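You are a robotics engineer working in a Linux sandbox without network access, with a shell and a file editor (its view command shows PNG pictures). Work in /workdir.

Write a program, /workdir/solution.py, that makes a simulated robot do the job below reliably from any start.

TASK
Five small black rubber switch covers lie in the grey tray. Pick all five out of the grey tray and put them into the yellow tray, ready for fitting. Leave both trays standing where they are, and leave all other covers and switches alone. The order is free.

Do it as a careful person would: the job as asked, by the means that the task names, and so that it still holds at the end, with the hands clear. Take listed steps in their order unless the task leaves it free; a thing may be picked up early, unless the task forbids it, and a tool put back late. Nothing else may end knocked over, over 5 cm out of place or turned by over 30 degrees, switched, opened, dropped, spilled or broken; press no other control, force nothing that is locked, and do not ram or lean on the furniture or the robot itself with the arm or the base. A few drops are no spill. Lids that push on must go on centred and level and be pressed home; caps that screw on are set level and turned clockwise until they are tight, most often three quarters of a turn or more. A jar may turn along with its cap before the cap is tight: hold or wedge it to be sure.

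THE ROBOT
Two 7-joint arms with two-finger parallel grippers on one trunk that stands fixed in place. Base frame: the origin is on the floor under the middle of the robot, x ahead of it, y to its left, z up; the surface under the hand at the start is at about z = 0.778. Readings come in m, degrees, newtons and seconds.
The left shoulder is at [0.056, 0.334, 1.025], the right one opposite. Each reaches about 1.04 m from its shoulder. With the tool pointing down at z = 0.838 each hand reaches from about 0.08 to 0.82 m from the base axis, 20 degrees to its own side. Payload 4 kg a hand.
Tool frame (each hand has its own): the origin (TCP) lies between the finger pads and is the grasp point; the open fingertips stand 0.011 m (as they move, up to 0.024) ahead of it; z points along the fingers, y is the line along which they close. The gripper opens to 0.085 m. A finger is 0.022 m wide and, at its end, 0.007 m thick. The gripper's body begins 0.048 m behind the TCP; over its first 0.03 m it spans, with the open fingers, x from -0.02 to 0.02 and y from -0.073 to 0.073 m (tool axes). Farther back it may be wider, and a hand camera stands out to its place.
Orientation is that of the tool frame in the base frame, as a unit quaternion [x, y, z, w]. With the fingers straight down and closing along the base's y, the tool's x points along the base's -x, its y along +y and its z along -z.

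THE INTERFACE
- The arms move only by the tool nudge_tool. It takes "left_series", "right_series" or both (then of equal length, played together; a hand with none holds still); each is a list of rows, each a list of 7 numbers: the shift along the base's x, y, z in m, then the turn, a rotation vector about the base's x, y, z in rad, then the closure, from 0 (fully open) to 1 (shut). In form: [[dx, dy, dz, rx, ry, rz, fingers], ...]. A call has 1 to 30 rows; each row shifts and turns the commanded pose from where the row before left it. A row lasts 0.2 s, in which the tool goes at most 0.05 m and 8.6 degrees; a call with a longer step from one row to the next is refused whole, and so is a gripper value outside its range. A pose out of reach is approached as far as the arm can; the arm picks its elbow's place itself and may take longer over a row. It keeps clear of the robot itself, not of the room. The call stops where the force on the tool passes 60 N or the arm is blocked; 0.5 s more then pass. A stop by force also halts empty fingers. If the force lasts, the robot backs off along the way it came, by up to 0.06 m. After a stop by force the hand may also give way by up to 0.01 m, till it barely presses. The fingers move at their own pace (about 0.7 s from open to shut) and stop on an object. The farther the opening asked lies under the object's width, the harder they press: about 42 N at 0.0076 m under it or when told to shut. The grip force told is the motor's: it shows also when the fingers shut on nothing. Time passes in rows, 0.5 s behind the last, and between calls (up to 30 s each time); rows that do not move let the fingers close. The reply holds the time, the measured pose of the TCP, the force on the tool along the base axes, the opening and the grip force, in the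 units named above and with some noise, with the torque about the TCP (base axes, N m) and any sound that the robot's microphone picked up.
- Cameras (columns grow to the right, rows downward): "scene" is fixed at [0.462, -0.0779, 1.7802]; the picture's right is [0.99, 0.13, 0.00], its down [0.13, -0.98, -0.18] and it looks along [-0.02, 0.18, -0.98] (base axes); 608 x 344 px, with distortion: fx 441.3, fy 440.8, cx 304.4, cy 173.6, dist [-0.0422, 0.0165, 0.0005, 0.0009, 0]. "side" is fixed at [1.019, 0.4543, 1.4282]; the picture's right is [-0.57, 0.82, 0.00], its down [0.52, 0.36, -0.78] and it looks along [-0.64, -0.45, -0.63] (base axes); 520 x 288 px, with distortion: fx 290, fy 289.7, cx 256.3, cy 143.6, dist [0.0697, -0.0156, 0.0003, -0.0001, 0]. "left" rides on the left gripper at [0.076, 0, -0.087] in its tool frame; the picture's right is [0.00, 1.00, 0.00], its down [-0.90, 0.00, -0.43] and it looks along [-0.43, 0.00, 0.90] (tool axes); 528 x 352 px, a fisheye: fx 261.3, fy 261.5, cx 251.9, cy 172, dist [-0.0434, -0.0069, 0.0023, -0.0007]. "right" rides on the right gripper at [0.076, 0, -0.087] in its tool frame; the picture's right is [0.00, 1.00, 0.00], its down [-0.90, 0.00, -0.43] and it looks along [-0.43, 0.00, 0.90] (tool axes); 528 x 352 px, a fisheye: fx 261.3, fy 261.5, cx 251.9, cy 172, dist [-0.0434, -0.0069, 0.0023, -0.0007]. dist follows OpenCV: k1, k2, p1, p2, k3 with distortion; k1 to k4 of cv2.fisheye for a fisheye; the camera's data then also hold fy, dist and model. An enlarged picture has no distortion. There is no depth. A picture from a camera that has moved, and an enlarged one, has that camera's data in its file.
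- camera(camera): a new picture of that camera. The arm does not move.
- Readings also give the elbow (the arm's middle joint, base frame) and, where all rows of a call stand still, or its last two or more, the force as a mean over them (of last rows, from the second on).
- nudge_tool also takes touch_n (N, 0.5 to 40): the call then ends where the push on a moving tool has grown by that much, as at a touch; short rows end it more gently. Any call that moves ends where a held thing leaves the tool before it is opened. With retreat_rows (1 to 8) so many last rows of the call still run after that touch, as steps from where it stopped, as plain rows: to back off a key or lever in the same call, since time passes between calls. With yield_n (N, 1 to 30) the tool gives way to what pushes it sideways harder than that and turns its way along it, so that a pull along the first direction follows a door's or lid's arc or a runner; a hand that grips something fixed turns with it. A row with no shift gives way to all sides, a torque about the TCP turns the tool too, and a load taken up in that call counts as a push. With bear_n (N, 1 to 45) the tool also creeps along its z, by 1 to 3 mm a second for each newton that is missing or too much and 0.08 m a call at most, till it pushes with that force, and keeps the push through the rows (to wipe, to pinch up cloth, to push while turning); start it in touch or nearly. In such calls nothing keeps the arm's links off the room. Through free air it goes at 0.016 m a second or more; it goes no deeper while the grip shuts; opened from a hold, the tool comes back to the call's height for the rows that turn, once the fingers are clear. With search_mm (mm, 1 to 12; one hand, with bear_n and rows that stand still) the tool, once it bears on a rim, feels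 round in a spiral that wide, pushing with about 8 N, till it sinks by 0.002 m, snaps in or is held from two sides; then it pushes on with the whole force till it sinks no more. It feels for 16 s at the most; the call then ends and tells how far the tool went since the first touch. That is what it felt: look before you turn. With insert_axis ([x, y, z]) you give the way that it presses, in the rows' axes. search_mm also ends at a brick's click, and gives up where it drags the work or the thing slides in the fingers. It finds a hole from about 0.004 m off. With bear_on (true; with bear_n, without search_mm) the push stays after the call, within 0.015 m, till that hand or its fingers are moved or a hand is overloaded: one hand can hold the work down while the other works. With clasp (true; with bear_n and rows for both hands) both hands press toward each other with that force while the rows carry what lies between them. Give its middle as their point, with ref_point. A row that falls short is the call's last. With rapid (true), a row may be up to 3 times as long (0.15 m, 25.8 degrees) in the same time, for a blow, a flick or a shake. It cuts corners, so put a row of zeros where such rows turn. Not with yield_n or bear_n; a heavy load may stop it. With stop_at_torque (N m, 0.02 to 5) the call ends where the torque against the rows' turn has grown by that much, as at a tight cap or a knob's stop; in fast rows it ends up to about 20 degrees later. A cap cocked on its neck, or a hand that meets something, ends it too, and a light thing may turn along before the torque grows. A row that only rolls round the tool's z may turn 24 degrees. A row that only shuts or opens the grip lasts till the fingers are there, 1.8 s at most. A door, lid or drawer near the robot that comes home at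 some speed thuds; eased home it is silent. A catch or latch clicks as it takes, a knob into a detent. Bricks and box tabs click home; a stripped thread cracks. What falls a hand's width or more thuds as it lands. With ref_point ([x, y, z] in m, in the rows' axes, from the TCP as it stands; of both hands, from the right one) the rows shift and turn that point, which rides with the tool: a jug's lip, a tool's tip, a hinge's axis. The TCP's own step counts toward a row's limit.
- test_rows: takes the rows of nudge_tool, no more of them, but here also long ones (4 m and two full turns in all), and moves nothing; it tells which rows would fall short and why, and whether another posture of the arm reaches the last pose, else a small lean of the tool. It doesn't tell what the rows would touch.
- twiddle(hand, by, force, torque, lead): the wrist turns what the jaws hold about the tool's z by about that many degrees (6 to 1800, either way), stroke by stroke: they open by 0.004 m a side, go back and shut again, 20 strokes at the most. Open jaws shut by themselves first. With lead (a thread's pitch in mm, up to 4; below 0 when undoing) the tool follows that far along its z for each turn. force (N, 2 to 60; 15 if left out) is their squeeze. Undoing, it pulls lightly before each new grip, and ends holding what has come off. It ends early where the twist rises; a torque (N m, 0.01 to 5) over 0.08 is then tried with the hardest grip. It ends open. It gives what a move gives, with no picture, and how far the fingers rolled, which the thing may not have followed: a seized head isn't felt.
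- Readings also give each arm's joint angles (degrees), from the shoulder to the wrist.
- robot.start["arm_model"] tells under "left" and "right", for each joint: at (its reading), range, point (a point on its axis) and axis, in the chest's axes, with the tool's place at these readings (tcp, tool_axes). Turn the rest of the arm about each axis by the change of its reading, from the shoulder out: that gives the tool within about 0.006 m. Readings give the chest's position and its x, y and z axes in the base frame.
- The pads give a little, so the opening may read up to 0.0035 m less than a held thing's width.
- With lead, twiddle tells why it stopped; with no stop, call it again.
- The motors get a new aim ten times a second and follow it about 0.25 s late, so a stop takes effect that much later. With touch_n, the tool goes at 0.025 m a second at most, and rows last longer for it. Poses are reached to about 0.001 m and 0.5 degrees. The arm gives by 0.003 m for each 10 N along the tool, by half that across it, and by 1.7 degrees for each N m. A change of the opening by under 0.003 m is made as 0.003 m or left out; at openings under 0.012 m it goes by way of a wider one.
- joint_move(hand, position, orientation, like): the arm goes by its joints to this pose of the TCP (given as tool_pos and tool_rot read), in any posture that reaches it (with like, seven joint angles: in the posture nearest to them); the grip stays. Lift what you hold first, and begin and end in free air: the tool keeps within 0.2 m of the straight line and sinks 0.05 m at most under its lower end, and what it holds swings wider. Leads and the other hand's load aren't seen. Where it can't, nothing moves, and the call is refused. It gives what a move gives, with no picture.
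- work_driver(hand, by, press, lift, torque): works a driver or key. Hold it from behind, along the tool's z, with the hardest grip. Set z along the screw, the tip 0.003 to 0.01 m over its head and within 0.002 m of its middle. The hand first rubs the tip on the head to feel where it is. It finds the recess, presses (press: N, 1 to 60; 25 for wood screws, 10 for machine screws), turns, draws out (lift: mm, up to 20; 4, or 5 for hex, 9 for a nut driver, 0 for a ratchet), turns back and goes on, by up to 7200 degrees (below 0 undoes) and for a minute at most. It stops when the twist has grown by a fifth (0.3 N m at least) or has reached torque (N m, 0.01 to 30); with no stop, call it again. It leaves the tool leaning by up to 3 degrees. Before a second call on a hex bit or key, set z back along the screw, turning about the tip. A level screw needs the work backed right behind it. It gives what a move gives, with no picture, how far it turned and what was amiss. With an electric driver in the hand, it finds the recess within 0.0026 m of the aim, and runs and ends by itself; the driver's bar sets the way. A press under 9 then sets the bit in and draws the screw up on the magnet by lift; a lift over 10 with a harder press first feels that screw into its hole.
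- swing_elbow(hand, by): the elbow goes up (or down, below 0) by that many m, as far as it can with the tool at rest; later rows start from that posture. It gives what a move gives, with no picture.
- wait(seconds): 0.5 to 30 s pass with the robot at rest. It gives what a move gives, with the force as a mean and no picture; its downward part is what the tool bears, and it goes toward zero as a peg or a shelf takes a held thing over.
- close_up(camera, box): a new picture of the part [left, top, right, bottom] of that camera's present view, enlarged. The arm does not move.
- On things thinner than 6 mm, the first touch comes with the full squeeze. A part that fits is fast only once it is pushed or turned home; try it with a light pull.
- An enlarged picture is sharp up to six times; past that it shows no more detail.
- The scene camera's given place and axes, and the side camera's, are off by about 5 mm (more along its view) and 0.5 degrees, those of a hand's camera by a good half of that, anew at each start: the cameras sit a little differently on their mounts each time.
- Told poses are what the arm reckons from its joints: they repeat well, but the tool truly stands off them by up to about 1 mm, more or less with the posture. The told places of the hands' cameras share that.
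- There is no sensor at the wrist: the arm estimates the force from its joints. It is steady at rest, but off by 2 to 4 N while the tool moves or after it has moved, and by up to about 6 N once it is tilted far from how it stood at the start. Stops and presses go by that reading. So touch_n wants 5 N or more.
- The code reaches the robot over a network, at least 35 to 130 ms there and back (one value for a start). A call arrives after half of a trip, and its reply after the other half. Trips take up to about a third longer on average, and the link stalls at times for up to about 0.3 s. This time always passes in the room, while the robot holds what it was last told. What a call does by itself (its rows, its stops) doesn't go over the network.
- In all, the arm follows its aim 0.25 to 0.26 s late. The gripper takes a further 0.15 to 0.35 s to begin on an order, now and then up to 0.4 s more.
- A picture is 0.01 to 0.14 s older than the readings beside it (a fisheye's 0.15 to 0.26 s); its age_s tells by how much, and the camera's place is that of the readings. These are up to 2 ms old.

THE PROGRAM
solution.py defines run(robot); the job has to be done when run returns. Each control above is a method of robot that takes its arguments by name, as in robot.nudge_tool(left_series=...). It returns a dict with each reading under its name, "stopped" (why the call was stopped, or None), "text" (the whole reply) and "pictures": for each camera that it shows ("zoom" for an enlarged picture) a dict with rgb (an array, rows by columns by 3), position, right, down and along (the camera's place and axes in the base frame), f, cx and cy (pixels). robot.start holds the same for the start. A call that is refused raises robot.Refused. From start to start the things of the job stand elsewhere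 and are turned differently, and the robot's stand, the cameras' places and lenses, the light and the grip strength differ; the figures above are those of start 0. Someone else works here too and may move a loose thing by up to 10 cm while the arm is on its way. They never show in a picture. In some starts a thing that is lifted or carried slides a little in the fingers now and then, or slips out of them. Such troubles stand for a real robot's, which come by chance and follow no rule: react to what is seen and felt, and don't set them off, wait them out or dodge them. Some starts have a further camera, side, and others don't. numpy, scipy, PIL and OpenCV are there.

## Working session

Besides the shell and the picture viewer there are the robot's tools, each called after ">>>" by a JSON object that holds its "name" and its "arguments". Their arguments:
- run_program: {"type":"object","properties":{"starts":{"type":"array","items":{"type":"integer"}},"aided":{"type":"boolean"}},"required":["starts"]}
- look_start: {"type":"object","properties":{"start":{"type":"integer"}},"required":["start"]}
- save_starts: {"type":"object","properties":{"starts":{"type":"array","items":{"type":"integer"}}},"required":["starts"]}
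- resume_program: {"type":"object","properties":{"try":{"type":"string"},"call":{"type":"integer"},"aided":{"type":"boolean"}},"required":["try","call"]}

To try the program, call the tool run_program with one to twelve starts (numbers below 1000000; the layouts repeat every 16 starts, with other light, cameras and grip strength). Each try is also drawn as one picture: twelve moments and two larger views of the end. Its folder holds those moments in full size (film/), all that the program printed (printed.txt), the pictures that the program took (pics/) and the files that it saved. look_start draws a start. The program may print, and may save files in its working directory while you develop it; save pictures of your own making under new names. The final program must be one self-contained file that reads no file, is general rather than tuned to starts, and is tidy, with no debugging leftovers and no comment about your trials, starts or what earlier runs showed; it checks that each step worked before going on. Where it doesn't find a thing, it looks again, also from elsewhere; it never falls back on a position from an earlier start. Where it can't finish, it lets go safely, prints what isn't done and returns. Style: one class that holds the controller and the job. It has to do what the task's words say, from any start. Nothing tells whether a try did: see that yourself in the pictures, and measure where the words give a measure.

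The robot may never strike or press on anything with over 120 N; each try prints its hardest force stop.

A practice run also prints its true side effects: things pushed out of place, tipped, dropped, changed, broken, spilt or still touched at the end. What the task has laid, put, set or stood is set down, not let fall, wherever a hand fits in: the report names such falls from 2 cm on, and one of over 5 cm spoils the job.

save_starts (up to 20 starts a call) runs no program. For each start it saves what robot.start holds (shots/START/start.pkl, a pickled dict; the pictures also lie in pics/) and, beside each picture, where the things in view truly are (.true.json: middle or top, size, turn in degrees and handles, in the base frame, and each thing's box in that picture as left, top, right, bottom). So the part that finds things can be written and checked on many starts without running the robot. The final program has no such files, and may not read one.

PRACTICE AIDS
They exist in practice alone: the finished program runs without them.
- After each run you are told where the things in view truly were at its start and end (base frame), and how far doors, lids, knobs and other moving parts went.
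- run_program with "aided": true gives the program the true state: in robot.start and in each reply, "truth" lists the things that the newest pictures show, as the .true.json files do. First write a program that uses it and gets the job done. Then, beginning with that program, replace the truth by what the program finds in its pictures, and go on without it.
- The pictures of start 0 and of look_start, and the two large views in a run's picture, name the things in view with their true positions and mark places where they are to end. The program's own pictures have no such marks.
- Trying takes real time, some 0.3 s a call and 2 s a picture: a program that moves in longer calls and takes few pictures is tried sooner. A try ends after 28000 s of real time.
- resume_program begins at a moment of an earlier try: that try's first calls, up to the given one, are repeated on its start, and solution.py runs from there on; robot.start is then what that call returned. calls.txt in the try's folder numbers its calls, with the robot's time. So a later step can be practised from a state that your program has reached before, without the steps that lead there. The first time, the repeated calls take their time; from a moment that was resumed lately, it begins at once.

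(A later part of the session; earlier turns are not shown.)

>>> {"name": "run_program", "arguments": {"starts": [100,101,102,103,104,105]}}

```text
start 100: the program ran to its end; ended at 272 s after 141 calls; force stops 0; side effects: none; picture: runs/022_start100/film.png
truly, at the start (base frame, m): new rubber cover middle [0.691, 0.068, 0.79], turned -133.0 degrees; yellow rework tray middle [0.447, -0.124, 0.8], turned 47.0 degrees; new rubber cover middle [0.706, 0.121, 0.79], turned -135.0 degrees; new rubber cover middle [0.647, 0.055, 0.79], turned -133.0 degrees; new rubber cover middle [0.743, 0.084, 0.79], turned -135.0 degrees; new rubber cover middle [0.684, 0.013, 0.79], turned -135.0 degrees; parts scale tare button middle [0.597, -0.349, 0.799], slid to -0.0 (shut 0.0, open 0.002); green OK tray middle [0.682, -0.138, 0.802], turned -135.0 degrees; tester's air valve middle [0.85, -0.221, 0.968], turned to 90.0 degrees (shut 0.0, open 90.0); parts scale middle [0.697, -0.371, 0.789], turned -135.0 degrees; cover's boot middle [0.694, 0.023, 0.8], slid to 0.0 (shut 0.0, open 0.004); cover's boot middle [0.656, 0.065, 0.8], slid to 0.0 (shut 0.0, open 0.004); cover's boot middle [0.716, 0.13, 0.8], slid to 0.0 (shut 0.0, open 0.004); count reset button middle [0.905, -0.177, 0.968], slid to -0.0 (shut 0.0, open 0.004); cover's boot middle [0.701, 0.078, 0.8], slid to 0.0 (shut 0.0, open 0.004); grey counting tray middle [0.7, 0.078, 0.8], turned -135.0 degrees
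truly, at the end (base frame, m): new rubber cover middle [0.4, -0.139, 0.79], turned 136.0 degrees; yellow rework tray middle [0.448, -0.125, 0.8], turned 47.0 degrees; new rubber cover middle [0.481, -0.129, 0.79], turned 137.0 degrees; new rubber cover middle [0.453, -0.16, 0.79], turned 137.0 degrees; new rubber cover middle [0.456, -0.078, 0.79], turned 137.0 degrees; new rubber cover middle [0.428, -0.107, 0.79], turned 136.0 degrees; parts scale tare button middle [0.597, -0.349, 0.799], slid to -0.0 (shut 0.0, open 0.002); cover's boot middle [0.463, -0.17, 0.8], slid to 0.0 (shut 0.0, open 0.004); cover's boot middle [0.409, -0.148, 0.8], slid to 0.0 (shut 0.0, open 0.004)
truly, parts that move: parts scale tare button slides from 0 (shut) to 2 (open) mm: -0 at the start, -0 to -0 on the way, -0 at the end; tester's air valve turns from 0 (shut) to 90 (open) degrees: 90 at the start, 90 to 90 on the way, 90 at the end; cover's boot slides from 0 (shut) to 4 (open) mm: 0 at the start, 0 to 0 on the way, 0 at the end; count reset button slides from 0 (shut) to 4 (open) mm: -0 at the start, -0 to -0 on the way, -0 at the end; start button slides from 0 (shut) to 4 (open) mm: -0 at the start, -0 to -0 on the way, -0 at the end
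Done: all 5 covers lie in the yellow tray.

start 101: the program ran to its end; ended at 261 s after 141 calls; force stops 0; side effects: none; picture: runs/022_start101/film.png
truly, at the start (base frame, m): new rubber cover middle [0.691, 0.068, 0.79], turned -133.0 degrees; yellow rework tray middle [0.38, -0.105, 0.8], turned -109.0 degrees; new rubber cover middle [0.706, 0.121, 0.79], turned -135.0 degrees; new rubber cover middle [0.647, 0.055, 0.79], turned -133.0 degrees; new rubber cover middle [0.743, 0.084, 0.79], turned -135.0 degrees; new rubber cover middle [0.684, 0.013, 0.79], turned -135.0 degrees; parts scale tare button middle [0.597, -0.349, 0.799], slid to -0.0 (shut 0.0, open 0.002); green OK tray middle [0.682, -0.138, 0.802], turned -135.0 degrees; grey counting tray middle [0.7, 0.078, 0.8], turned -135.0 degrees; tester's air valve middle [0.85, -0.221, 0.968], turned to 90.0 degrees (shut 0.0, open 90.0); parts scale middle [0.697, -0.371, 0.789], turned -135.0 degrees
truly, at the end (base frame, m): new rubber cover middle [0.342, -0.137, 0.79], turned 161.0 degrees; yellow rework tray middle [0.381, -0.105, 0.8], turned -109.0 degrees; new rubber cover middle [0.401, -0.134, 0.79], turned 161.0 degrees; new rubber cover middle [0.412, -0.094, 0.79], turned 161.0 degrees; new rubber cover middle [0.369, -0.057, 0.79], turned 161.0 degrees; new rubber cover middle [0.356, -0.097, 0.79], turned 161.0 degrees; parts scale tare button middle [0.597, -0.349, 0.799], slid to -0.0 (shut 0.0, open 0.002); cover's boot middle [0.355, -0.141, 0.8], slid to 0.0 (shut 0.0, open 0.004); cover's boot middle [0.414, -0.139, 0.8], slid to 0.0 (shut 0.0, open 0.004)
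truly, parts that move: parts scale tare button slides from 0 (shut) to 2 (open) mm: -0 at the start, -0 to -0 on the way, -0 at the end; tester's air valve turns from 0 (shut) to 90 (open) degrees: 90 at the start, 90 to 90 on the way, 90 at the end; count reset button slides from 0 (shut) to 4 (open) mm: -0 at the start, -0 to -0 on the way, -0 at the end; start button slides from 0 (shut) to 4 (open) mm: -0 at the start, -0 to -0 on the way, -0 at the end; tester's power switch turns from 0 (shut) to 90 (open) degrees: 90 at the start, 90 to 90 on the way, 90 at the end; cover's boot slides from 0 (shut) to 4 (open) mm: 0 at the start, 0 to 0 on the way, 0 at the end
Done: all 5 covers lie in the yellow tray.

start 102: the program ran to its end; ended at 290 s after 151 calls; force stops 0; side effects: none; picture: runs/022_start102/film.png
truly, at the start (base frame, m): new rubber cover middle [0.656, 0.033, 0.79], turned -133.0 degrees; yellow rework tray middle [0.443, -0.015, 0.8], turned 126.0 degrees; new rubber cover middle [0.67, 0.085, 0.79], turned -135.0 degrees; new rubber cover middle [0.612, 0.02, 0.79], turned -133.0 degrees; new rubber cover middle [0.707, 0.048, 0.79], turned -135.0 degrees; new rubber cover middle [0.649, -0.022, 0.79], turned -135.0 degrees; green OK tray middle [0.647, -0.173, 0.802], turned -135.0 degrees; cover's boot middle [0.68, 0.095, 0.8], slid to 0.0 (shut 0.0, open 0.004); parts scale tare button middle [0.562, -0.385, 0.799], slid to -0.0 (shut 0.0, open 0.002); grey counting tray middle [0.665, 0.043, 0.8], turned -135.0 degrees; tester's air valve middle [0.815, -0.256, 0.968], turned to 90.0 degrees (shut 0.0, open 90.0); parts scale middle [0.661, -0.406, 0.789], turned -135.0 degrees; count reset button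 middle [0.87, -0.212, 0.968], slid to -0.0 (shut 0.0, open 0.004)
truly, at the end (base frame, m): new rubber cover middle [0.446, -0.066, 0.79], turned -143.0 degrees; yellow rework tray middle [0.443, -0.016, 0.8], turned 126.0 degrees; new rubber cover middle [0.452, 0.017, 0.79], turned -144.0 degrees; new rubber cover middle [0.477, -0.017, 0.79], turned -143.0 degrees; new rubber cover middle [0.395, 0.001, 0.79], turned -144.0 degrees; new rubber cover middle [0.421, -0.032, 0.79], turned -144.0 degrees; parts scale tare button middle [0.562, -0.385, 0.799], slid to -0.0 (shut 0.0, open 0.002); parts scale middle [0.661, -0.406, 0.789], turned -135.0 degrees
truly, parts that move: cover's boot slides from 0 (shut) to 4 (open) mm: 0 at the start, 0 to 0 on the way, 0 at the end; parts scale tare button slides from 0 (shut) to 2 (open) mm: -0 at the start, -0 to -0 on the way, -0 at the end; tester's air valve turns from 0 (shut) to 90 (open) degrees: 90 at the start, 90 to 90 on the way, 90 at the end; count reset button slides from 0 (shut) to 4 (open) mm: -0 at the start, -0 to -0 on the way, -0 at the end; start button slides from 0 (shut) to 4 (open) mm: -0 at the start, -0 to -0 on the way, -0 at the end
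Done: all 5 covers lie in the yellow tray.

start 103: the program ran to its end; ended at 260 s after 141 calls; force stops 0; side effects: none; picture: runs/022_start103/film.png
truly, at the start (base frame, m): new rubber cover middle [0.691, 0.068, 0.79], turned -133.0 degrees; yellow rework tray middle [0.448, 0.073, 0.8], turned 35.0 degrees; new rubber cover middle [0.706, 0.121, 0.79], turned -135.0 degrees; new rubber cover middle [0.647, 0.055, 0.79], turned -133.0 degrees; new rubber cover middle [0.743, 0.084, 0.79], turned -135.0 degrees; new rubber cover middle [0.684, 0.013, 0.79], turned -135.0 degrees; green OK tray middle [0.682, -0.138, 0.802], turned -135.0 degrees; parts scale tare button middle [0.597, -0.349, 0.799], slid to -0.0 (shut 0.0, open 0.002); cover's boot middle [0.656, 0.065, 0.8], slid to 0.0 (shut 0.0, open 0.004); cover's boot middle [0.716, 0.13, 0.8], slid to 0.0 (shut 0.0, open 0.004); cover's boot middle [0.701, 0.078, 0.8], slid to 0.0 (shut 0.0, open 0.004); grey counting tray middle [0.7, 0.078, 0.8], turned -135.0 degrees; cover's boot middle [0.694, 0.023, 0.8], slid to 0.0 (shut 0.0, open 0.004); cover's boot middle [0.752, 0.093, 0.8], slid to 0.0 (shut 0.0, open 0.004); tester's air valve middle [0.85, -0.221, 0.968], turned to 90.0 degrees (shut 0.0, open 90.0)
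truly, at the end (base frame, m): new rubber cover middle [0.398, 0.07, 0.79], turned 125.0 degrees; yellow rework tray middle [0.448, 0.073, 0.8], turned 35.0 degrees; new rubber cover middle [0.481, 0.061, 0.79], turned 125.0 degrees; new rubber cover middle [0.446, 0.036, 0.79], turned 125.0 degrees; new rubber cover middle [0.467, 0.117, 0.79], turned 124.0 degrees; new rubber cover middle [0.433, 0.095, 0.79], turned 125.0 degrees; parts scale tare button middle [0.597, -0.349, 0.799], slid to -0.0 (shut 0.0, open 0.002)
truly, parts that move: parts scale tare button slides from 0 (shut) to 2 (open) mm: -0 at the start, -0 to -0 on the way, -0 at the end; cover's boot slides from 0 (shut) to 4 (open) mm: 0 at the start, 0 to 0 on the way, 0 at the end; tester's air valve turns from 0 (shut) to 90 (open) degrees: 90 at the start, 90 to 90 on the way, 90 at the end
Done: all 5 covers lie in the yellow tray.

start 104: the program ran to its end; ended at 276 s after 141 calls; force stops 0; side effects: none; picture: runs/022_start104/film.png
truly, at the start (base frame, m): new rubber cover middle [0.726, 0.103, 0.79], turned -133.0 degrees; yellow rework tray middle [0.537, 0.0, 0.8], turned -11.0 degrees; new rubber cover middle [0.741, 0.156, 0.79], turned -135.0 degrees; new rubber cover middle [0.682, 0.091, 0.79], turned -133.0 degrees; new rubber cover middle [0.778, 0.119, 0.79], turned -135.0 degrees; new rubber cover middle [0.72, 0.049, 0.79], turned -135.0 degrees; parts scale tare button middle [0.632, -0.314, 0.799], slid to -0.0 (shut 0.0, open 0.002); green OK tray middle [0.718, -0.102, 0.802], turned -135.0 degrees; parts scale middle [0.732, -0.336, 0.789], turned -135.0 degrees
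truly, at the end (base frame, m): new rubber cover middle [0.575, -0.034, 0.79], turned 79.0 degrees; yellow rework tray middle [0.538, 0.0, 0.8], turned -11.0 degrees; new rubber cover middle [0.522, 0.03, 0.79], turned 80.0 degrees; new rubber cover middle [0.565, 0.024, 0.79], turned 79.0 degrees; new rubber cover middle [0.492, -0.018, 0.79], turned 80.0 degrees; new rubber cover middle [0.534, -0.027, 0.79], turned 80.0 degrees; parts scale tare button middle [0.632, -0.314, 0.799], slid to -0.0 (shut 0.0, open 0.002)
truly, parts that move: parts scale tare button slides from 0 (shut) to 2 (open) mm: -0 at the start, -0 to -0 on the way, -0 at the end; count reset button slides from 0 (shut) to 4 (open) mm: -0 at the start, -0 to -0 on the way, -0 at the end; tester's air valve turns from 0 (shut) to 90 (open) degrees: 90 at the start, 90 to 90 on the way, 90 at the end; start button slides from 0 (shut) to 4 (open) mm: -0 at the start, -0 to -0 on the way, -0 at the end; tester's power switch turns from 0 (shut) to 90 (open) degrees: 90 at the start, 90 to 90 on the way, 90 at the end; cover's boot slides from 0 (shut) to 4 (open) mm: 0 at the start, 0 to 0 on the way, 0 at the end
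Done: all 5 covers lie in the yellow tray.

start 105: the program ran to its end; ended at 270 s after 141 calls; force stops 0; side effects: none; picture: runs/022_start105/film.png
truly, at the start (base frame, m): new rubber cover middle [0.726, 0.103, 0.79], turned -133.0 degrees; yellow rework tray middle [0.386, 0.006, 0.8], turned -139.0 degrees; new rubber cover middle [0.741, 0.156, 0.79], turned -135.0 degrees; new rubber cover middle [0.682, 0.091, 0.79], turned -133.0 degrees; new rubber cover middle [0.778, 0.119, 0.79], turned -135.0 degrees; new rubber cover middle [0.72, 0.048, 0.79], turned -135.0 degrees; parts scale tare button middle [0.632, -0.314, 0.799], slid to -0.0 (shut 0.0, open 0.002); grey counting tray middle [0.735, 0.113, 0.8], turned -135.0 degrees; green OK tray middle [0.718, -0.103, 0.802], turned -135.0 degrees
truly, at the end (base frame, m): new rubber cover middle [0.337, -0.002, 0.79], turned 130.0 degrees; yellow rework tray middle [0.386, 0.005, 0.8], turned -139.0 degrees; new rubber cover middle [0.42, -0.001, 0.79], turned 131.0 degrees; new rubber cover middle [0.388, -0.028, 0.79], turned 131.0 degrees; new rubber cover middle [0.4, 0.053, 0.79], turned 132.0 degrees; new rubber cover middle [0.37, 0.026, 0.79], turned 131.0 degrees; parts scale tare button middle [0.632, -0.314, 0.799], slid to -0.0 (shut 0.0, open 0.002)
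truly, parts that move: parts scale tare button slides from 0 (shut) to 2 (open) mm: -0 at the start, -0 to -0 on the way, -0 at the end; count reset button slides from 0 (shut) to 4 (open) mm: -0 at the start, -0 to -0 on the way, -0 at the end; tester's air valve turns from 0 (shut) to 90 (open) degrees: 90 at the start, 90 to 90 on the way, 90 at the end; start button slides from 0 (shut) to 4 (open) mm: -0 at the start, -0 to -0 on the way, -0 at the end; tester's power switch turns from 0 (shut) to 90 (open) degrees: 90 at the start, 90 to 90 on the way, 90 at the end; cover's boot slides from 0 (shut) to 4 (open) mm: 0 at the start, 0 to 0 on the way, 0 at the end
Done: all 5 covers lie in the yellow tray.
```

```bash
cd /workdir; ls runs/022_start102 runs/022_start102/film | head -40
```

```text
runs/022_start102:
calls.txt
film
film.png
pics
printed.txt
solution.py

runs/022_start102/film:
00_0s.png
01_14s.png
02_30s.png
03_51s.png
04_68s.png
05_91s.png
06_111s.png
07_139s.png
08_165s.png
09_197s.png
10_250s.png
11_290s.png
```

View /workdir/runs/022_start102/film.png

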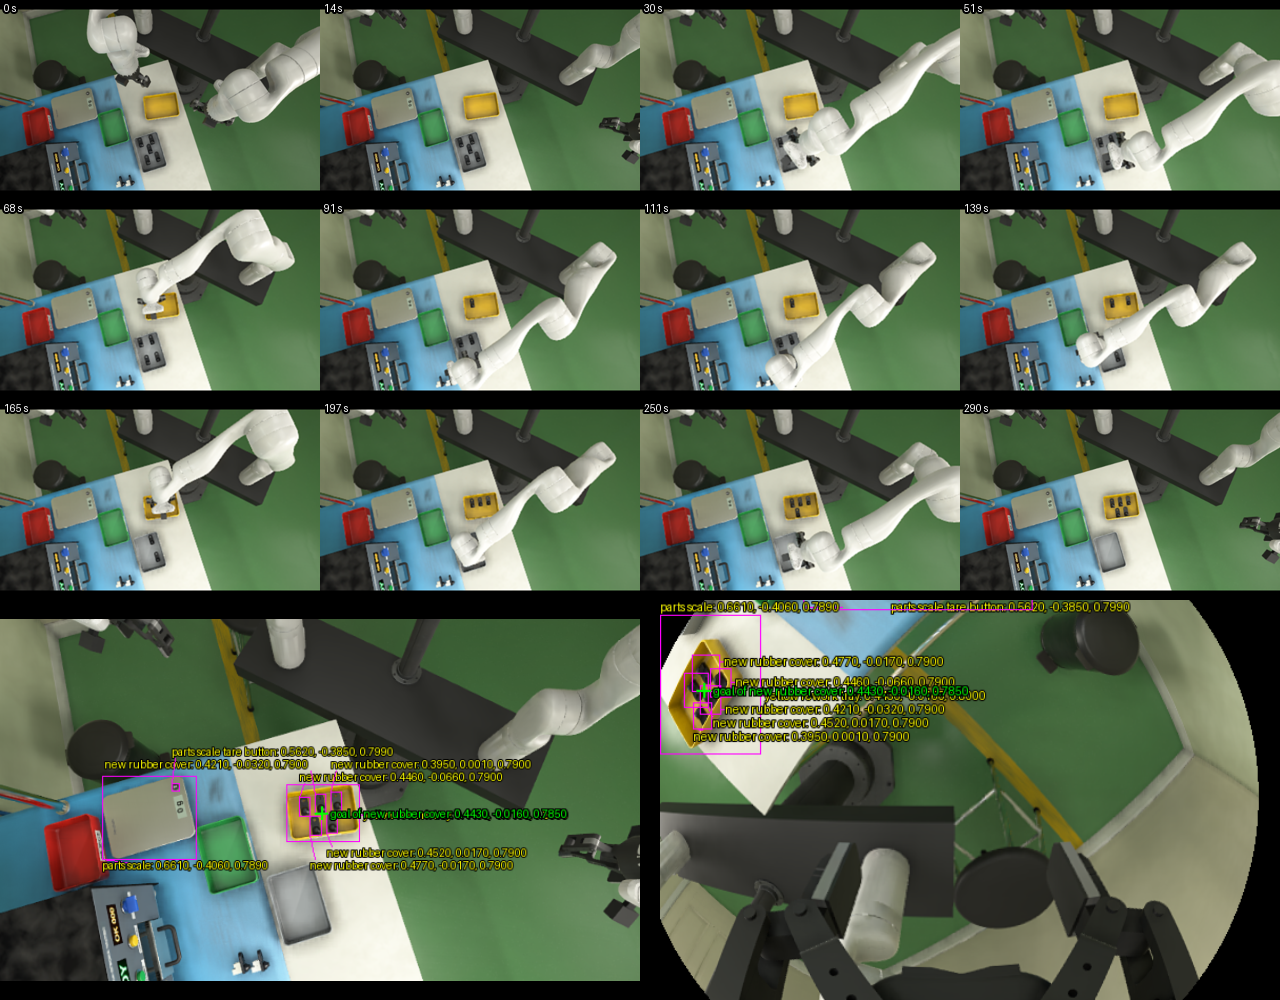

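>>> {"name": "run_program", "arguments": {"starts": [106,107,108,109,110,111,112,113,114,115,116,117]}}

```text
start 106: the program ran to its end; ended at 265 s after 141 calls; force stops 0; side effects: none; picture: runs/023_start106/film.png
truly, at the start (base frame, m): new rubber cover middle [0.691, 0.068, 0.79], turned -133.0 degrees; yellow rework tray middle [0.448, -0.133, 0.8], turned -151.0 degrees; new rubber cover middle [0.706, 0.121, 0.79], turned -135.0 degrees; new rubber cover middle [0.647, 0.055, 0.79], turned -133.0 degrees; new rubber cover middle [0.743, 0.084, 0.79], turned -135.0 degrees; new rubber cover middle [0.684, 0.013, 0.79], turned -135.0 degrees; parts scale tare button middle [0.597, -0.349, 0.799], slid to -0.0 (shut 0.0, open 0.002); green OK tray middle [0.682, -0.138, 0.802], turned -135.0 degrees; cover's boot middle [0.656, 0.065, 0.8], slid to 0.0 (shut 0.0, open 0.004); parts scale middle [0.697, -0.371, 0.789], turned -135.0 degrees; cover's boot middle [0.701, 0.078, 0.8], slid to 0.0 (shut 0.0, open 0.004); cover's boot middle [0.716, 0.13, 0.8], slid to 0.0 (shut 0.0, open 0.004); tester's air valve middle [0.85, -0.221, 0.968], turned to 90.0 degrees (shut 0.0, open 90.0); cover's boot middle [0.694, 0.023, 0.8], slid to 0.0 (shut 0.0, open 0.004); grey counting tray middle [0.7, 0.078, 0.8], turned -135.0 degrees
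truly, at the end (base frame, m): new rubber cover middle [0.4, -0.131, 0.79], turned 119.0 degrees; yellow rework tray middle [0.448, -0.133, 0.8], turned -151.0 degrees; new rubber cover middle [0.488, -0.143, 0.79], turned 119.0 degrees; new rubber cover middle [0.444, -0.168, 0.79], turned 119.0 degrees; new rubber cover middle [0.473, -0.089, 0.79], turned 118.0 degrees; new rubber cover middle [0.438, -0.112, 0.79], turned 118.0 degrees; parts scale tare button middle [0.597, -0.349, 0.799], slid to -0.0 (shut 0.0, open 0.002); cover's boot middle [0.451, -0.18, 0.8], slid to 0.0 (shut 0.0, open 0.004); cover's boot middle [0.406, -0.143, 0.8], slid to 0.0 (shut 0.0, open 0.004); cover's boot middle [0.495, -0.155, 0.8], slid to 0.0 (shut 0.0, open 0.004)
truly, parts that move: parts scale tare button slides from 0 (shut) to 2 (open) mm: -0 at the start, -0 to -0 on the way, -0 at the end; cover's boot slides from 0 (shut) to 4 (open) mm: 0 at the start, 0 to 0 on the way, 0 at the end; tester's air valve turns from 0 (shut) to 90 (open) degrees: 90 at the start, 90 to 90 on the way, 90 at the end; start button slides from 0 (shut) to 4 (open) mm: -0 at the start, -0 to -0 on the way, -0 at the end
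Done: all 5 covers lie in the yellow tray.

start 107: the program ran to its end; ended at 278 s after 141 calls; force stops 0; side effects: none; picture: runs/023_start107/film.png
truly, at the start (base frame, m): new rubber cover middle [0.726, 0.103, 0.79], turned -133.0 degrees; yellow rework tray middle [0.451, -0.089, 0.8], turned -65.0 degrees; new rubber cover middle [0.741, 0.156, 0.79], turned -135.0 degrees; new rubber cover middle [0.682, 0.091, 0.79], turned -133.0 degrees; new rubber cover middle [0.778, 0.119, 0.79], turned -135.0 degrees; new rubber cover middle [0.72, 0.049, 0.79], turned -135.0 degrees; cover's boot middle [0.751, 0.166, 0.8], slid to 0.0 (shut 0.0, open 0.004); grey counting tray middle [0.735, 0.113, 0.8], turned -135.0 degrees
truly, at the end (base frame, m): new rubber cover middle [0.444, -0.139, 0.79], turned -155.0 degrees; yellow rework tray middle [0.451, -0.089, 0.8], turned -65.0 degrees; new rubber cover middle [0.466, -0.058, 0.79], turned -155.0 degrees; new rubber cover middle [0.484, -0.097, 0.79], turned -155.0 degrees; new rubber cover middle [0.408, -0.063, 0.79], turned -155.0 degrees; new rubber cover middle [0.426, -0.1, 0.79], turned -155.0 degrees; parts scale tare button middle [0.632, -0.314, 0.799], slid to -0.0 (shut 0.0, open 0.002); cover's boot middle [0.456, -0.133, 0.8], slid to 0.0 (shut 0.0, open 0.004)
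truly, parts that move: cover's boot slides from 0 (shut) to 4 (open) mm: 0 at the start, 0 to 0 on the way, 0 at the end; parts scale tare button slides from 0 (shut) to 2 (open) mm: -0 at the start, -0 to -0 on the way, -0 at the end; count reset button slides from 0 (shut) to 4 (open) mm: -0 at the start, -0 to -0 on the way, -0 at the end; tester's air valve turns from 0 (shut) to 90 (open) degrees: 90 at the start, 90 to 90 on the way, 90 at the end; start button slides from 0 (shut) to 4 (open) mm: -0 at the start, -0 to -0 on the way, -0 at the end
Done: all 5 covers lie in the yellow tray.

start 108: the program ran to its end; ended at 269 s after 141 calls; force stops 0; side effects: none; picture: runs/023_start108/film.png
truly, at the start (base frame, m): new rubber cover middle [0.691, 0.068, 0.79], turned -133.0 degrees; yellow rework tray middle [0.426, -0.059, 0.8], turned -132.0 degrees; new rubber cover middle [0.706, 0.121, 0.79], turned -135.0 degrees; new rubber cover middle [0.647, 0.055, 0.79], turned -133.0 degrees; new rubber cover middle [0.743, 0.084, 0.79], turned -135.0 degrees; new rubber cover middle [0.684, 0.013, 0.79], turned -135.0 degrees; green OK tray middle [0.682, -0.138, 0.802], turned -135.0 degrees; parts scale tare button middle [0.597, -0.349, 0.799], slid to -0.0 (shut 0.0, open 0.002); grey counting tray middle [0.7, 0.078, 0.8], turned -135.0 degrees; tester's air valve middle [0.85, -0.221, 0.968], turned to 90.0 degrees (shut 0.0, open 90.0)
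truly, at the end (base frame, m): new rubber cover middle [0.379, -0.07, 0.79], turned 137.0 degrees; yellow rework tray middle [0.427, -0.059, 0.8], turned -132.0 degrees; new rubber cover middle [0.461, -0.06, 0.79], turned 138.0 degrees; new rubber cover middle [0.432, -0.091, 0.79], turned 137.0 degrees; new rubber cover middle [0.436, -0.009, 0.79], turned 138.0 degrees; new rubber cover middle [0.407, -0.04, 0.79], turned 138.0 degrees; parts scale tare button middle [0.597, -0.349, 0.799], slid to -0.0 (shut 0.0, open 0.002)
truly, parts that move: parts scale tare button slides from 0 (shut) to 2 (open) mm: -0 at the start, -0 to -0 on the way, -0 at the end; tester's air valve turns from 0 (shut) to 90 (open) degrees: 90 at the start, 90 to 90 on the way, 90 at the end; count reset button slides from 0 (shut) to 4 (open) mm: -0 at the start, -0 to -0 on the way, -0 at the end; start button slides from 0 (shut) to 4 (open) mm: -0 at the start, -0 to -0 on the way, -0 at the end; tester's power switch turns from 0 (shut) to 90 (open) degrees: 90 at the start, 90 to 90 on the way, 90 at the end; cover's boot slides from 0 (shut) to 4 (open) mm: 0 at the start, 0 to 0.2 on the way, 0 at the end
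Done: all 5 covers lie in the yellow tray.

start 109: the program ran to its end; ended at 283 s after 152 calls; force stops 0; side effects: none; picture: runs/023_start109/film.png
truly, at the start (base frame, m): new rubber cover middle [0.691, 0.068, 0.79], turned -133.0 degrees; yellow rework tray middle [0.473, -0.012, 0.8], turned -63.0 degrees; new rubber cover middle [0.706, 0.12, 0.79], turned -135.0 degrees; new rubber cover middle [0.647, 0.055, 0.79], turned -133.0 degrees; new rubber cover middle [0.743, 0.084, 0.79], turned -135.0 degrees; new rubber cover middle [0.684, 0.013, 0.79], turned -135.0 degrees; grey counting tray middle [0.7, 0.078, 0.8], turned -135.0 degrees; green OK tray middle [0.682, -0.138, 0.802], turned -135.0 degrees; parts scale tare button middle [0.597, -0.349, 0.799], slid to -0.0 (shut 0.0, open 0.002); tester's air valve middle [0.85, -0.221, 0.968], turned to 90.0 degrees (shut 0.0, open 90.0)
truly, at the end (base frame, m): new rubber cover middle [0.469, -0.063, 0.79], turned -153.0 degrees; yellow rework tray middle [0.473, -0.012, 0.8], turned -63.0 degrees; new rubber cover middle [0.488, 0.018, 0.79], turned -153.0 degrees; new rubber cover middle [0.507, -0.02, 0.79], turned -153.0 degrees; new rubber cover middle [0.43, 0.011, 0.79], turned -152.0 degrees; new rubber cover middle [0.449, -0.025, 0.79], turned -153.0 degrees; parts scale tare button middle [0.597, -0.349, 0.799], slid to -0.0 (shut 0.0, open 0.002)
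truly, parts that move: parts scale tare button slides from 0 (shut) to 2 (open) mm: -0 at the start, -0 to -0 on the way, -0 at the end; tester's air valve turns from 0 (shut) to 90 (open) degrees: 90 at the start, 90 to 90 on the way, 90 at the end; count reset button slides from 0 (shut) to 4 (open) mm: -0 at the start, -0 to -0 on the way, -0 at the end; start button slides from 0 (shut) to 4 (open) mm: -0 at the start, -0 to -0 on the way, -0 at the end; tester's power switch turns from 0 (shut) to 90 (open) degrees: 90 at the start, 90 to 90 on the way, 90 at the end; cover's boot slides from 0 (shut) to 4 (open) mm: 0 at the start, 0 to 3.9 on the way, 0 at the end
Done: all 5 covers lie in the yellow tray.

start 110: the program ran to its end; ended at 281 s after 141 calls; force stops 0; side effects: none; picture: runs/023_start110/film.png
truly, at the start (base frame, m): new rubber cover middle [0.691, 0.068, 0.79], turned -133.0 degrees; yellow rework tray middle [0.457, -0.023, 0.8], turned 144.0 degrees; new rubber cover middle [0.706, 0.121, 0.79], turned -135.0 degrees; new rubber cover middle [0.647, 0.055, 0.79], turned -133.0 degrees; new rubber cover middle [0.743, 0.084, 0.79], turned -135.0 degrees; new rubber cover middle [0.684, 0.013, 0.79], turned -135.0 degrees; grey counting tray middle [0.7, 0.078, 0.8], turned -135.0 degrees; parts scale tare button middle [0.597, -0.349, 0.799], slid to -0.0 (shut 0.0, open 0.002); green OK tray middle [0.682, -0.138, 0.802], turned -135.0 degrees; tester's air valve middle [0.85, -0.221, 0.968], turned to 90.0 degrees (shut 0.0, open 90.0); parts scale middle [0.697, -0.371, 0.789], turned -135.0 degrees
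truly, at the end (base frame, m): new rubber cover middle [0.476, -0.07, 0.79], turned 55.0 degrees; yellow rework tray middle [0.457, -0.024, 0.8], turned 144.0 degrees; new rubber cover middle [0.456, 0.01, 0.79], turned 55.0 degrees; new rubber cover middle [0.49, -0.014, 0.79], turned 54.0 degrees; new rubber cover middle [0.407, -0.02, 0.79], turned 54.0 degrees; new rubber cover middle [0.441, -0.044, 0.79], turned 54.0 degrees; parts scale tare button middle [0.597, -0.349, 0.799], slid to -0.0 (shut 0.0, open 0.002)
truly, parts that move: parts scale tare button slides from 0 (shut) to 2 (open) mm: -0 at the start, -0 to -0 on the way, -0 at the end; tester's air valve turns from 0 (shut) to 90 (open) degrees: 90 at the start, 90 to 90 on the way, 90 at the end; count reset button slides from 0 (shut) to 4 (open) mm: -0 at the start, -0 to -0 on the way, -0 at the end; start button slides from 0 (shut) to 4 (open) mm: -0 at the start, -0 to -0 on the way, -0 at the end; cover's boot slides from 0 (shut) to 4 (open) mm: 0 at the start, 0 to 0 on the way, 0 at the end
Done: all 5 covers lie in the yellow tray.

start 111: the program ran to its end; ended at 58 s after 27 calls; force stops 0; side effects: none; picture: runs/023_start111/film.png
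truly, at the start (base frame, m): new rubber cover middle [0.726, 0.103, 0.79], turned -133.0 degrees; yellow rework tray middle [0.464, -0.143, 0.802], turned 149.0 degrees; new rubber cover middle [0.741, 0.156, 0.79], turned -135.0 degrees; new rubber cover middle [0.682, 0.091, 0.79], turned -133.0 degrees; new rubber cover middle [0.778, 0.119, 0.79], turned -135.0 degrees; new rubber cover middle [0.72, 0.049, 0.79], turned -135.0 degrees; parts scale tare button middle [0.632, -0.314, 0.799], slid to -0.0 (shut 0.0, open 0.002); green OK tray middle [0.718, -0.102, 0.802], turned -135.0 degrees; parts scale middle [0.732, -0.336, 0.789], turned -135.0 degrees; tester's air valve middle [0.886, -0.186, 0.968], turned to 90.0 degrees (shut 0.0, open 90.0); grey counting tray middle [0.735, 0.113, 0.8], turned -135.0 degrees; count reset button middle [0.941, -0.142, 0.968], slid to -0.0 (shut 0.0, open 0.004)
truly, at the end (base frame, m): new rubber cover middle [0.726, 0.103, 0.79], turned -133.0 degrees; yellow rework tray middle [0.464, -0.143, 0.802], turned 149.0 degrees; new rubber cover middle [0.741, 0.156, 0.79], turned -135.0 degrees; new rubber cover middle [0.682, 0.091, 0.79], turned -133.0 degrees; new rubber cover middle [0.778, 0.119, 0.79], turned -135.0 degrees; new rubber cover middle [0.72, 0.049, 0.79], turned -135.0 degrees; parts scale tare button middle [0.632, -0.314, 0.799], slid to -0.0 (shut 0.0, open 0.002)
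truly, parts that move: parts scale tare button slides from 0 (shut) to 2 (open) mm: -0 at the start, -0 to -0 on the way, -0 at the end; tester's air valve turns from 0 (shut) to 90 (open) degrees: 90 at the start, 90 to 90 on the way, 90 at the end; count reset button slides from 0 (shut) to 4 (open) mm: -0 at the start, -0 to -0 on the way, -0 at the end; start button slides from 0 (shut) to 4 (open) mm: -0 at the start, -0 to -0 on the way, -0 at the end; cover's boot slides from 0 (shut) to 4 (open) mm: 0 at the start, 0 to 0 on the way, 0 at the end
Stopped: the grey tray was not found.
Not done: only 0 of 5 covers were seen in the yellow tray.

start 112: the program ran to its end; ended at 292 s after 154 calls; force stops 0; side effects: none; picture: runs/023_start112/film.png
truly, at the start (base frame, m): new rubber cover middle [0.726, 0.103, 0.79], turned -133.0 degrees; yellow rework tray middle [0.396, -0.003, 0.8], turned 50.0 degrees; new rubber cover middle [0.741, 0.156, 0.79], turned -135.0 degrees; new rubber cover middle [0.682, 0.091, 0.79], turned -133.0 degrees; new rubber cover middle [0.778, 0.119, 0.79], turned -135.0 degrees; new rubber cover middle [0.72, 0.049, 0.79], turned -135.0 degrees; parts scale tare button middle [0.632, -0.314, 0.799], slid to -0.0 (shut 0.0, open 0.002); grey counting tray middle [0.735, 0.113, 0.8], turned -135.0 degrees; green OK tray middle [0.718, -0.102, 0.802], turned -135.0 degrees
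truly, at the end (base frame, m): new rubber cover middle [0.351, -0.017, 0.79], turned 142.0 degrees; yellow rework tray middle [0.396, -0.003, 0.8], turned 50.0 degrees; new rubber cover middle [0.402, -0.037, 0.79], turned 140.0 degrees; new rubber cover middle [0.43, -0.005, 0.79], turned 140.0 degrees; new rubber cover middle [0.402, 0.046, 0.79], turned 139.0 degrees; new rubber cover middle [0.376, 0.014, 0.79], turned 140.0 degrees; parts scale tare button middle [0.632, -0.314, 0.799], slid to -0.0 (shut 0.0, open 0.002)
truly, parts that move: parts scale tare button slides from 0 (shut) to 2 (open) mm: -0 at the start, -0 to -0 on the way, -0 at the end; count reset button slides from 0 (shut) to 4 (open) mm: -0 at the start, -0 to -0 on the way, -0 at the end; tester's air valve turns from 0 (shut) to 90 (open) degrees: 90 at the start, 90 to 90 on the way, 90 at the end; start button slides from 0 (shut) to 4 (open) mm: -0 at the start, -0 to -0 on the way, -0 at the end; tester's power switch turns from 0 (shut) to 90 (open) degrees: 90 at the start, 90 to 90 on the way, 90 at the end; cover's boot slides from 0 (shut) to 4 (open) mm: 0 at the start, 0 to 0.2 on the way, 0 at the end
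Done: all 5 covers lie in the yellow tray.

start 113: the program ran to its end; ended at 262 s after 141 calls; force stops 0; side effects: none; picture: runs/023_start113/film.png
truly, at the start (base frame, m): new rubber cover middle [0.656, 0.033, 0.79], turned -133.0 degrees; yellow rework tray middle [0.416, 0.007, 0.8], turned -116.0 degrees; new rubber cover middle [0.67, 0.085, 0.79], turned -135.0 degrees; new rubber cover middle [0.612, 0.02, 0.79], turned -133.0 degrees; new rubber cover middle [0.707, 0.048, 0.79], turned -135.0 degrees; new rubber cover middle [0.649, -0.022, 0.79], turned -135.0 degrees; green OK tray middle [0.647, -0.173, 0.802], turned -135.0 degrees; parts scale tare button middle [0.562, -0.385, 0.799], slid to -0.0 (shut 0.0, open 0.002); grey counting tray middle [0.665, 0.043, 0.8], turned -135.0 degrees; tester's air valve middle [0.815, -0.256, 0.968], turned to 90.0 degrees (shut 0.0, open 90.0)
truly, at the end (base frame, m): new rubber cover middle [0.374, -0.019, 0.79], turned 154.0 degrees; yellow rework tray middle [0.416, 0.007, 0.8], turned -116.0 degrees; new rubber cover middle [0.45, 0.014, 0.79], turned 153.0 degrees; new rubber cover middle [0.43, -0.023, 0.79], turned 154.0 degrees; new rubber cover middle [0.412, 0.056, 0.79], turned 154.0 degrees; new rubber cover middle [0.392, 0.019, 0.79], turned 154.0 degrees; parts scale tare button middle [0.562, -0.385, 0.799], slid to -0.0 (shut 0.0, open 0.002); parts scale middle [0.661, -0.406, 0.789], turned -135.0 degrees
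truly, parts that move: parts scale tare button slides from 0 (shut) to 2 (open) mm: -0 at the start, -0 to -0 on the way, -0 at the end; tester's air valve turns from 0 (shut) to 90 (open) degrees: 90 at the start, 90 to 90 on the way, 90 at the end; count reset button slides from 0 (shut) to 4 (open) mm: -0 at the start, -0 to -0 on the way, -0 at the end; start button slides from 0 (shut) to 4 (open) mm: -0 at the start, -0 to -0 on the way, -0 at the end; cover's boot slides from 0 (shut) to 4 (open) mm: 0 at the start, 0 to 0.1 on the way, 0 at the end
Done: all 5 covers lie in the yellow tray.

start 114: the program ran to its end; ended at 279 s after 141 calls; force stops 0; side effects: none; picture: runs/023_start114/film.png
truly, at the start (base frame, m): new rubber cover middle [0.691, 0.068, 0.79], turned -133.0 degrees; yellow rework tray middle [0.361, -0.088, 0.8], turned -168.0 degrees; new rubber cover middle [0.706, 0.121, 0.79], turned -135.0 degrees; new rubber cover middle [0.647, 0.055, 0.79], turned -133.0 degrees; new rubber cover middle [0.743, 0.084, 0.79], turned -135.0 degrees; new rubber cover middle [0.684, 0.013, 0.79], turned -135.0 degrees; parts scale tare button middle [0.597, -0.349, 0.799], slid to -0.0 (shut 0.0, open 0.002); green OK tray middle [0.682, -0.138, 0.802], turned -135.0 degrees; grey counting tray middle [0.7, 0.078, 0.8], turned -135.0 degrees; tester's air valve middle [0.85, -0.221, 0.968], turned to 90.0 degrees (shut 0.0, open 90.0); parts scale middle [0.697, -0.371, 0.789], turned -135.0 degrees
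truly, at the end (base frame, m): new rubber cover middle [0.315, -0.071, 0.79], turned 102.0 degrees; yellow rework tray middle [0.362, -0.089, 0.8], turned -168.0 degrees; new rubber cover middle [0.388, -0.109, 0.79], turned 102.0 degrees; new rubber cover middle [0.347, -0.12, 0.79], turned 102.0 degrees; new rubber cover middle [0.397, -0.054, 0.79], turned 103.0 degrees; new rubber cover middle [0.356, -0.062, 0.79], turned 103.0 degrees; parts scale tare button middle [0.597, -0.349, 0.799], slid to -0.0 (shut 0.0, open 0.002); cover's boot middle [0.349, -0.133, 0.8], slid to 0.0 (shut 0.0, open 0.004); cover's boot middle [0.391, -0.123, 0.8], slid to 0.0 (shut 0.0, open 0.004)
truly, parts that move: parts scale tare button slides from 0 (shut) to 2 (open) mm: -0 at the start, -0 to -0 on the way, -0 at the end; tester's air valve turns from 0 (shut) to 90 (open) degrees: 90 at the start, 90 to 90 on the way, 90 at the end; count reset button slides from 0 (shut) to 4 (open) mm: -0 at the start, -0 to -0 on the way, -0 at the end; start button slides from 0 (shut) to 4 (open) mm: -0 at the start, -0 to -0 on the way, -0 at the end; cover's boot slides from 0 (shut) to 4 (open) mm: 0 at the start, 0 to 0 on the way, 0 at the end
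Done: all 5 covers lie in the yellow tray.

start 115: the program ran to its end; ended at 281 s after 141 calls; force stops 0; side effects: none; picture: runs/023_start115/film.png
truly, at the start (base frame, m): new rubber cover middle [0.691, 0.068, 0.79], turned -133.0 degrees; yellow rework tray middle [0.438, -0.089, 0.8], turned -36.0 degrees; new rubber cover middle [0.706, 0.12, 0.79], turned -135.0 degrees; new rubber cover middle [0.647, 0.055, 0.79], turned -133.0 degrees; new rubber cover middle [0.743, 0.084, 0.79], turned -135.0 degrees; new rubber cover middle [0.684, 0.013, 0.79], turned -135.0 degrees; parts scale tare button middle [0.597, -0.349, 0.799], slid to -0.0 (shut 0.0, open 0.002); grey counting tray middle [0.7, 0.078, 0.8], turned -135.0 degrees; green OK tray middle [0.682, -0.138, 0.802], turned -135.0 degrees
truly, at the end (base frame, m): new rubber cover middle [0.458, -0.135, 0.79], turned 54.0 degrees; yellow rework tray middle [0.438, -0.089, 0.8], turned -36.0 degrees; new rubber cover middle [0.438, -0.055, 0.79], turned 54.0 degrees; new rubber cover middle [0.473, -0.08, 0.79], turned 54.0 degrees; new rubber cover middle [0.39, -0.087, 0.79], turned 54.0 degrees; new rubber cover middle [0.423, -0.112, 0.79], turned 53.0 degrees; parts scale tare button middle [0.597, -0.349, 0.799], slid to -0.0 (shut 0.0, open 0.002); cover's boot middle [0.45, -0.146, 0.8], slid to 0.0 (shut 0.0, open 0.004); cover's boot middle [0.415, -0.123, 0.8], slid to 0.0 (shut 0.0, open 0.004)
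truly, parts that move: parts scale tare button slides from 0 (shut) to 2 (open) mm: -0 at the start, -0 to -0 on the way, -0 at the end; count reset button slides from 0 (shut) to 4 (open) mm: -0 at the start, -0 to -0 on the way, -0 at the end; start button slides from 0 (shut) to 4 (open) mm: -0 at the start, -0 to -0 on the way, -0 at the end; tester's air valve turns from 0 (shut) to 90 (open) degrees: 90 at the start, 90 to 90 on the way, 90 at the end; tester's power switch turns from 0 (shut) to 90 (open) degrees: 90 at the start, 90 to 90 on the way, 90 at the end; cover's boot slides from 0 (shut) to 4 (open) mm: 0 at the start, 0 to 0 on the way, 0 at the end
Done: all 5 covers lie in the yellow tray.

start 116: the program ran to its end; ended at 267 s after 141 calls; force stops 0; side effects: none; picture: runs/023_start116/film.png
truly, at the start (base frame, m): new rubber cover middle [0.691, 0.068, 0.79], turned -133.0 degrees; yellow rework tray middle [0.447, -0.124, 0.8], turned 47.0 degrees; new rubber cover middle [0.706, 0.121, 0.79], turned -135.0 degrees; new rubber cover middle [0.647, 0.055, 0.79], turned -133.0 degrees; new rubber cover middle [0.743, 0.084, 0.79], turned -135.0 degrees; new rubber cover middle [0.684, 0.013, 0.79], turned -135.0 degrees; green OK tray middle [0.682, -0.138, 0.802], turned -135.0 degrees; parts scale tare button middle [0.597, -0.349, 0.799], slid to -0.0 (shut 0.0, open 0.002); grey counting tray middle [0.7, 0.078, 0.8], turned -135.0 degrees; tester's air valve middle [0.85, -0.221, 0.968], turned to 90.0 degrees (shut 0.0, open 90.0)
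truly, at the end (base frame, m): new rubber cover middle [0.399, -0.137, 0.79], turned 137.0 degrees; yellow rework tray middle [0.447, -0.125, 0.8], turned 47.0 degrees; new rubber cover middle [0.482, -0.128, 0.79], turned 137.0 degrees; new rubber cover middle [0.452, -0.158, 0.79], turned 137.0 degrees; new rubber cover middle [0.457, -0.076, 0.79], turned 138.0 degrees; new rubber cover middle [0.428, -0.106, 0.79], turned 137.0 degrees; parts scale tare button middle [0.597, -0.349, 0.799], slid to -0.0 (shut 0.0, open 0.002); cover's boot middle [0.462, -0.167, 0.8], slid to 0.0 (shut 0.0, open 0.004); cover's boot middle [0.409, -0.147, 0.8], slid to 0.0 (shut 0.0, open 0.004)
truly, parts that move: parts scale tare button slides from 0 (shut) to 2 (open) mm: -0 at the start, -0 to -0 on the way, -0 at the end; tester's air valve turns from 0 (shut) to 90 (open) degrees: 90 at the start, 90 to 90 on the way, 90 at the end; count reset button slides from 0 (shut) to 4 (open) mm: -0 at the start, -0 to -0 on the way, -0 at the end; start button slides from 0 (shut) to 4 (open) mm: -0 at the start, -0 to -0 on the way, -0 at the end; tester's power switch turns from 0 (shut) to 90 (open) degrees: 90 at the start, 90 to 90 on the way, 90 at the end; cover's boot slides from 0 (shut) to 4 (open) mm: 0 at the start, 0 to 0 on the way, 0 at the end
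Done: all 5 covers lie in the yellow tray.

start 117: the program ran to its end; ended at 264 s after 141 calls; force stops 0; side effects: none; picture: runs/023_start117/film.png
truly, at the start (base frame, m): new rubber cover middle [0.691, 0.068, 0.79], turned -133.0 degrees; yellow rework tray middle [0.38, -0.105, 0.8], turned -109.0 degrees; new rubber cover middle [0.706, 0.121, 0.79], turned -135.0 degrees; new rubber cover middle [0.647, 0.055, 0.79], turned -133.0 degrees; new rubber cover middle [0.743, 0.084, 0.79], turned -135.0 degrees; new rubber cover middle [0.684, 0.013, 0.79], turned -135.0 degrees; parts scale tare button middle [0.597, -0.349, 0.799], slid to -0.0 (shut 0.0, open 0.002); green OK tray middle [0.682, -0.138, 0.802], turned -135.0 degrees; cover's boot middle [0.716, 0.13, 0.8], slid to 0.0 (shut 0.0, open 0.004); grey counting tray middle [0.7, 0.078, 0.8], turned -135.0 degrees; tester's air valve middle [0.85, -0.221, 0.968], turned to 90.0 degrees (shut 0.0, open 90.0); parts scale middle [0.697, -0.371, 0.789], turned -135.0 degrees
truly, at the end (base frame, m): new rubber cover middle [0.342, -0.136, 0.79], turned 161.0 degrees; yellow rework tray middle [0.38, -0.105, 0.8], turned -109.0 degrees; new rubber cover middle [0.414, -0.095, 0.79], turned 161.0 degrees; new rubber cover middle [0.399, -0.135, 0.79], turned 161.0 degrees; new rubber cover middle [0.37, -0.057, 0.79], turned 161.0 degrees; new rubber cover middle [0.355, -0.096, 0.79], turned 160.0 degrees; parts scale tare button middle [0.597, -0.349, 0.799], slid to -0.0 (shut 0.0, open 0.002); cover's boot middle [0.355, -0.141, 0.8], slid to 0.0 (shut 0.0, open 0.004); cover's boot middle [0.412, -0.139, 0.8], slid to 0.0 (shut 0.0, open 0.004)
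truly, parts that move: parts scale tare button slides from 0 (shut) to 2 (open) mm: -0 at the start, -0 to -0 on the way, -0 at the end; cover's boot slides from 0 (shut) to 4 (open) mm: 0 at the start, 0 to 0 on the way, 0 at the end; tester's air valve turns from 0 (shut) to 90 (open) degrees: 90 at the start, 90 to 90 on the way, 90 at the end; count reset button slides from 0 (shut) to 4 (open) mm: -0 at the start, -0 to -0 on the way, -0 at the end; start button slides from 0 (shut) to 4 (open) mm: -0 at the start, -0 to -0 on the way, -0 at the end
Done: all 5 covers lie in the yellow tray.
```

```bash
cd /workdir; cat runs/023_start111/calls.txt | tr '\n' ';' | cut -c1-700; echo; ls runs/023_start111/pics; cat dev/util.py
```

```text
1 6.7 s joint_move;2 14.1 s joint_move;3 14.2 s camera;4 19.7 s nudge_tool;5 19.7 s camera;6 21.4 s nudge_tool;7 24.9 s nudge_tool;8 24.9 s camera;9 29.0 s nudge_tool;10 29.0 s camera;11 30.6 s nudge_tool;12 34.1 s nudge_tool;13 34.2 s camera;14 38.0 s nudge_tool;15 38.1 s camera;16 40.6 s nudge_tool;17 40.6 s camera;18 43.1 s nudge_tool;19 43.2 s camera;20 46.1 s nudge_tool;21 46.2 s camera;22 49.8 s nudge_tool;23 49.9 s camera;24 53.1 s nudge_tool;25 53.2 s camera;26 54.7 s nudge_tool;27 58.0 s nudge_tool;

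000_left.json
000_left.png
000_right.json
000_right.png
000_scene.json
000_scene.png
000_side.json
000_side.png
005_scene.json
005_scene.png
008_left.json
008_left.png
012_scene.json
012_scene.png
014_left.json
014_left.png
018_side.json
018_side.png
021_left.json
021_left.png
023_left.json
023_left.png
026_left.json
026_left.png
028_left.json
028_left.png
031_left.json
031_left.png
033_left.json
033_left.png
import numpy as np, cv2, pickle, glob, json
from scipy.spatial.transform import Rotation as Rot
np.set_printoptions(precision=4, suppress=True, linewidth=170)
def load(pattern, tags):
    out=[]
    for r in sorted(glob.glob(pattern)):
        for i,e in enumerate(pickle.load(open(r+'/log.pkl','rb'))):
            if e['tag'] in tags: e['run']=r.split('/')[-1]; e['i']=i; out.append(e)
    return out
def tile(ims,cols,path):
    H=max(i.shape[0] for i in ims); W=max(i.shape[1] for i in ims)
    ims=[np.pad(i if i.ndim==3 else np.dstack([i]*3),((0,H-i.shape[0]),(0,W-i.shape[1]),(0,0))) for i in ims]
    while len(ims)%cols: ims.append(ims[0]*0)
    cv2.imwrite(path,np.vstack([np.hstack(ims[i:i+cols]) for i in range(0,len(ims),cols)])[:,:,::-1])
def trays_of(run):
    T={}
    for e in pickle.load(open('runs/'+run+'/log.pkl','rb'))[:6]:
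        for t in e['truth']:
            if 'tray' in t['name']: T.setdefault(t['name'],t)
    return list(T.values())
def rp(p):
    import vision as V
    return V.read_picture({'pictures':{'a':p}},'a')
_off={}
def calibrated(e,opening=None):
    import vision as V
    if e['run'] not in _off:
        g=[x for x in pickle.load(open('runs/'+e['run']+'/log.pkl','rb')) if x['tag']=='greyz'][0]
        o,q=V.camera_offset(rp(g['pic'])); _off[e['run']]=o if q>0.8 else np.zeros(3)
    pic=rp(e['pic']); tcp,ax=V.tool_in_picture(pic); pic.position=pic.position+ax@_off[e['run']]
    V.blank_out(pic,[tcp+f@ax.T for f in V.finger_solids(e['cur']['left_gripper_width'])])
    return pic
def show(pic): return np.clip(np.nan_to_num(pic.rgb,nan=0.0)*230+np.isnan(pic.rgb)*[120,0,120],0,255).astype(np.uint8)
def draw(im,pic,c,z,col):
    import vision as V
    P=V.from_frame(c,np.array([[1,1],[-1,1],[-1,-1],[1,-1],[1.3,0]])*getattr(c,'half',V.TRAY_HALF))
    cv2.polylines(im,[V.project(pic,V.at_height(P,z)).round().astype(np.int32)],True,col,1)
def newpic(e,opening=None):
    import vision as V
    pic=rp(e['pic'])
    if e['pic']['rgb'].shape[1]==528:
        tcp,ax=V.tool_in_picture(pic); pic.position=pic.position+ax@e['offset']
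        V.blank_out(pic,[tcp+f@ax.T for f in V.finger_solids(e['cur']['left_gripper_width'])])
    return pic
```

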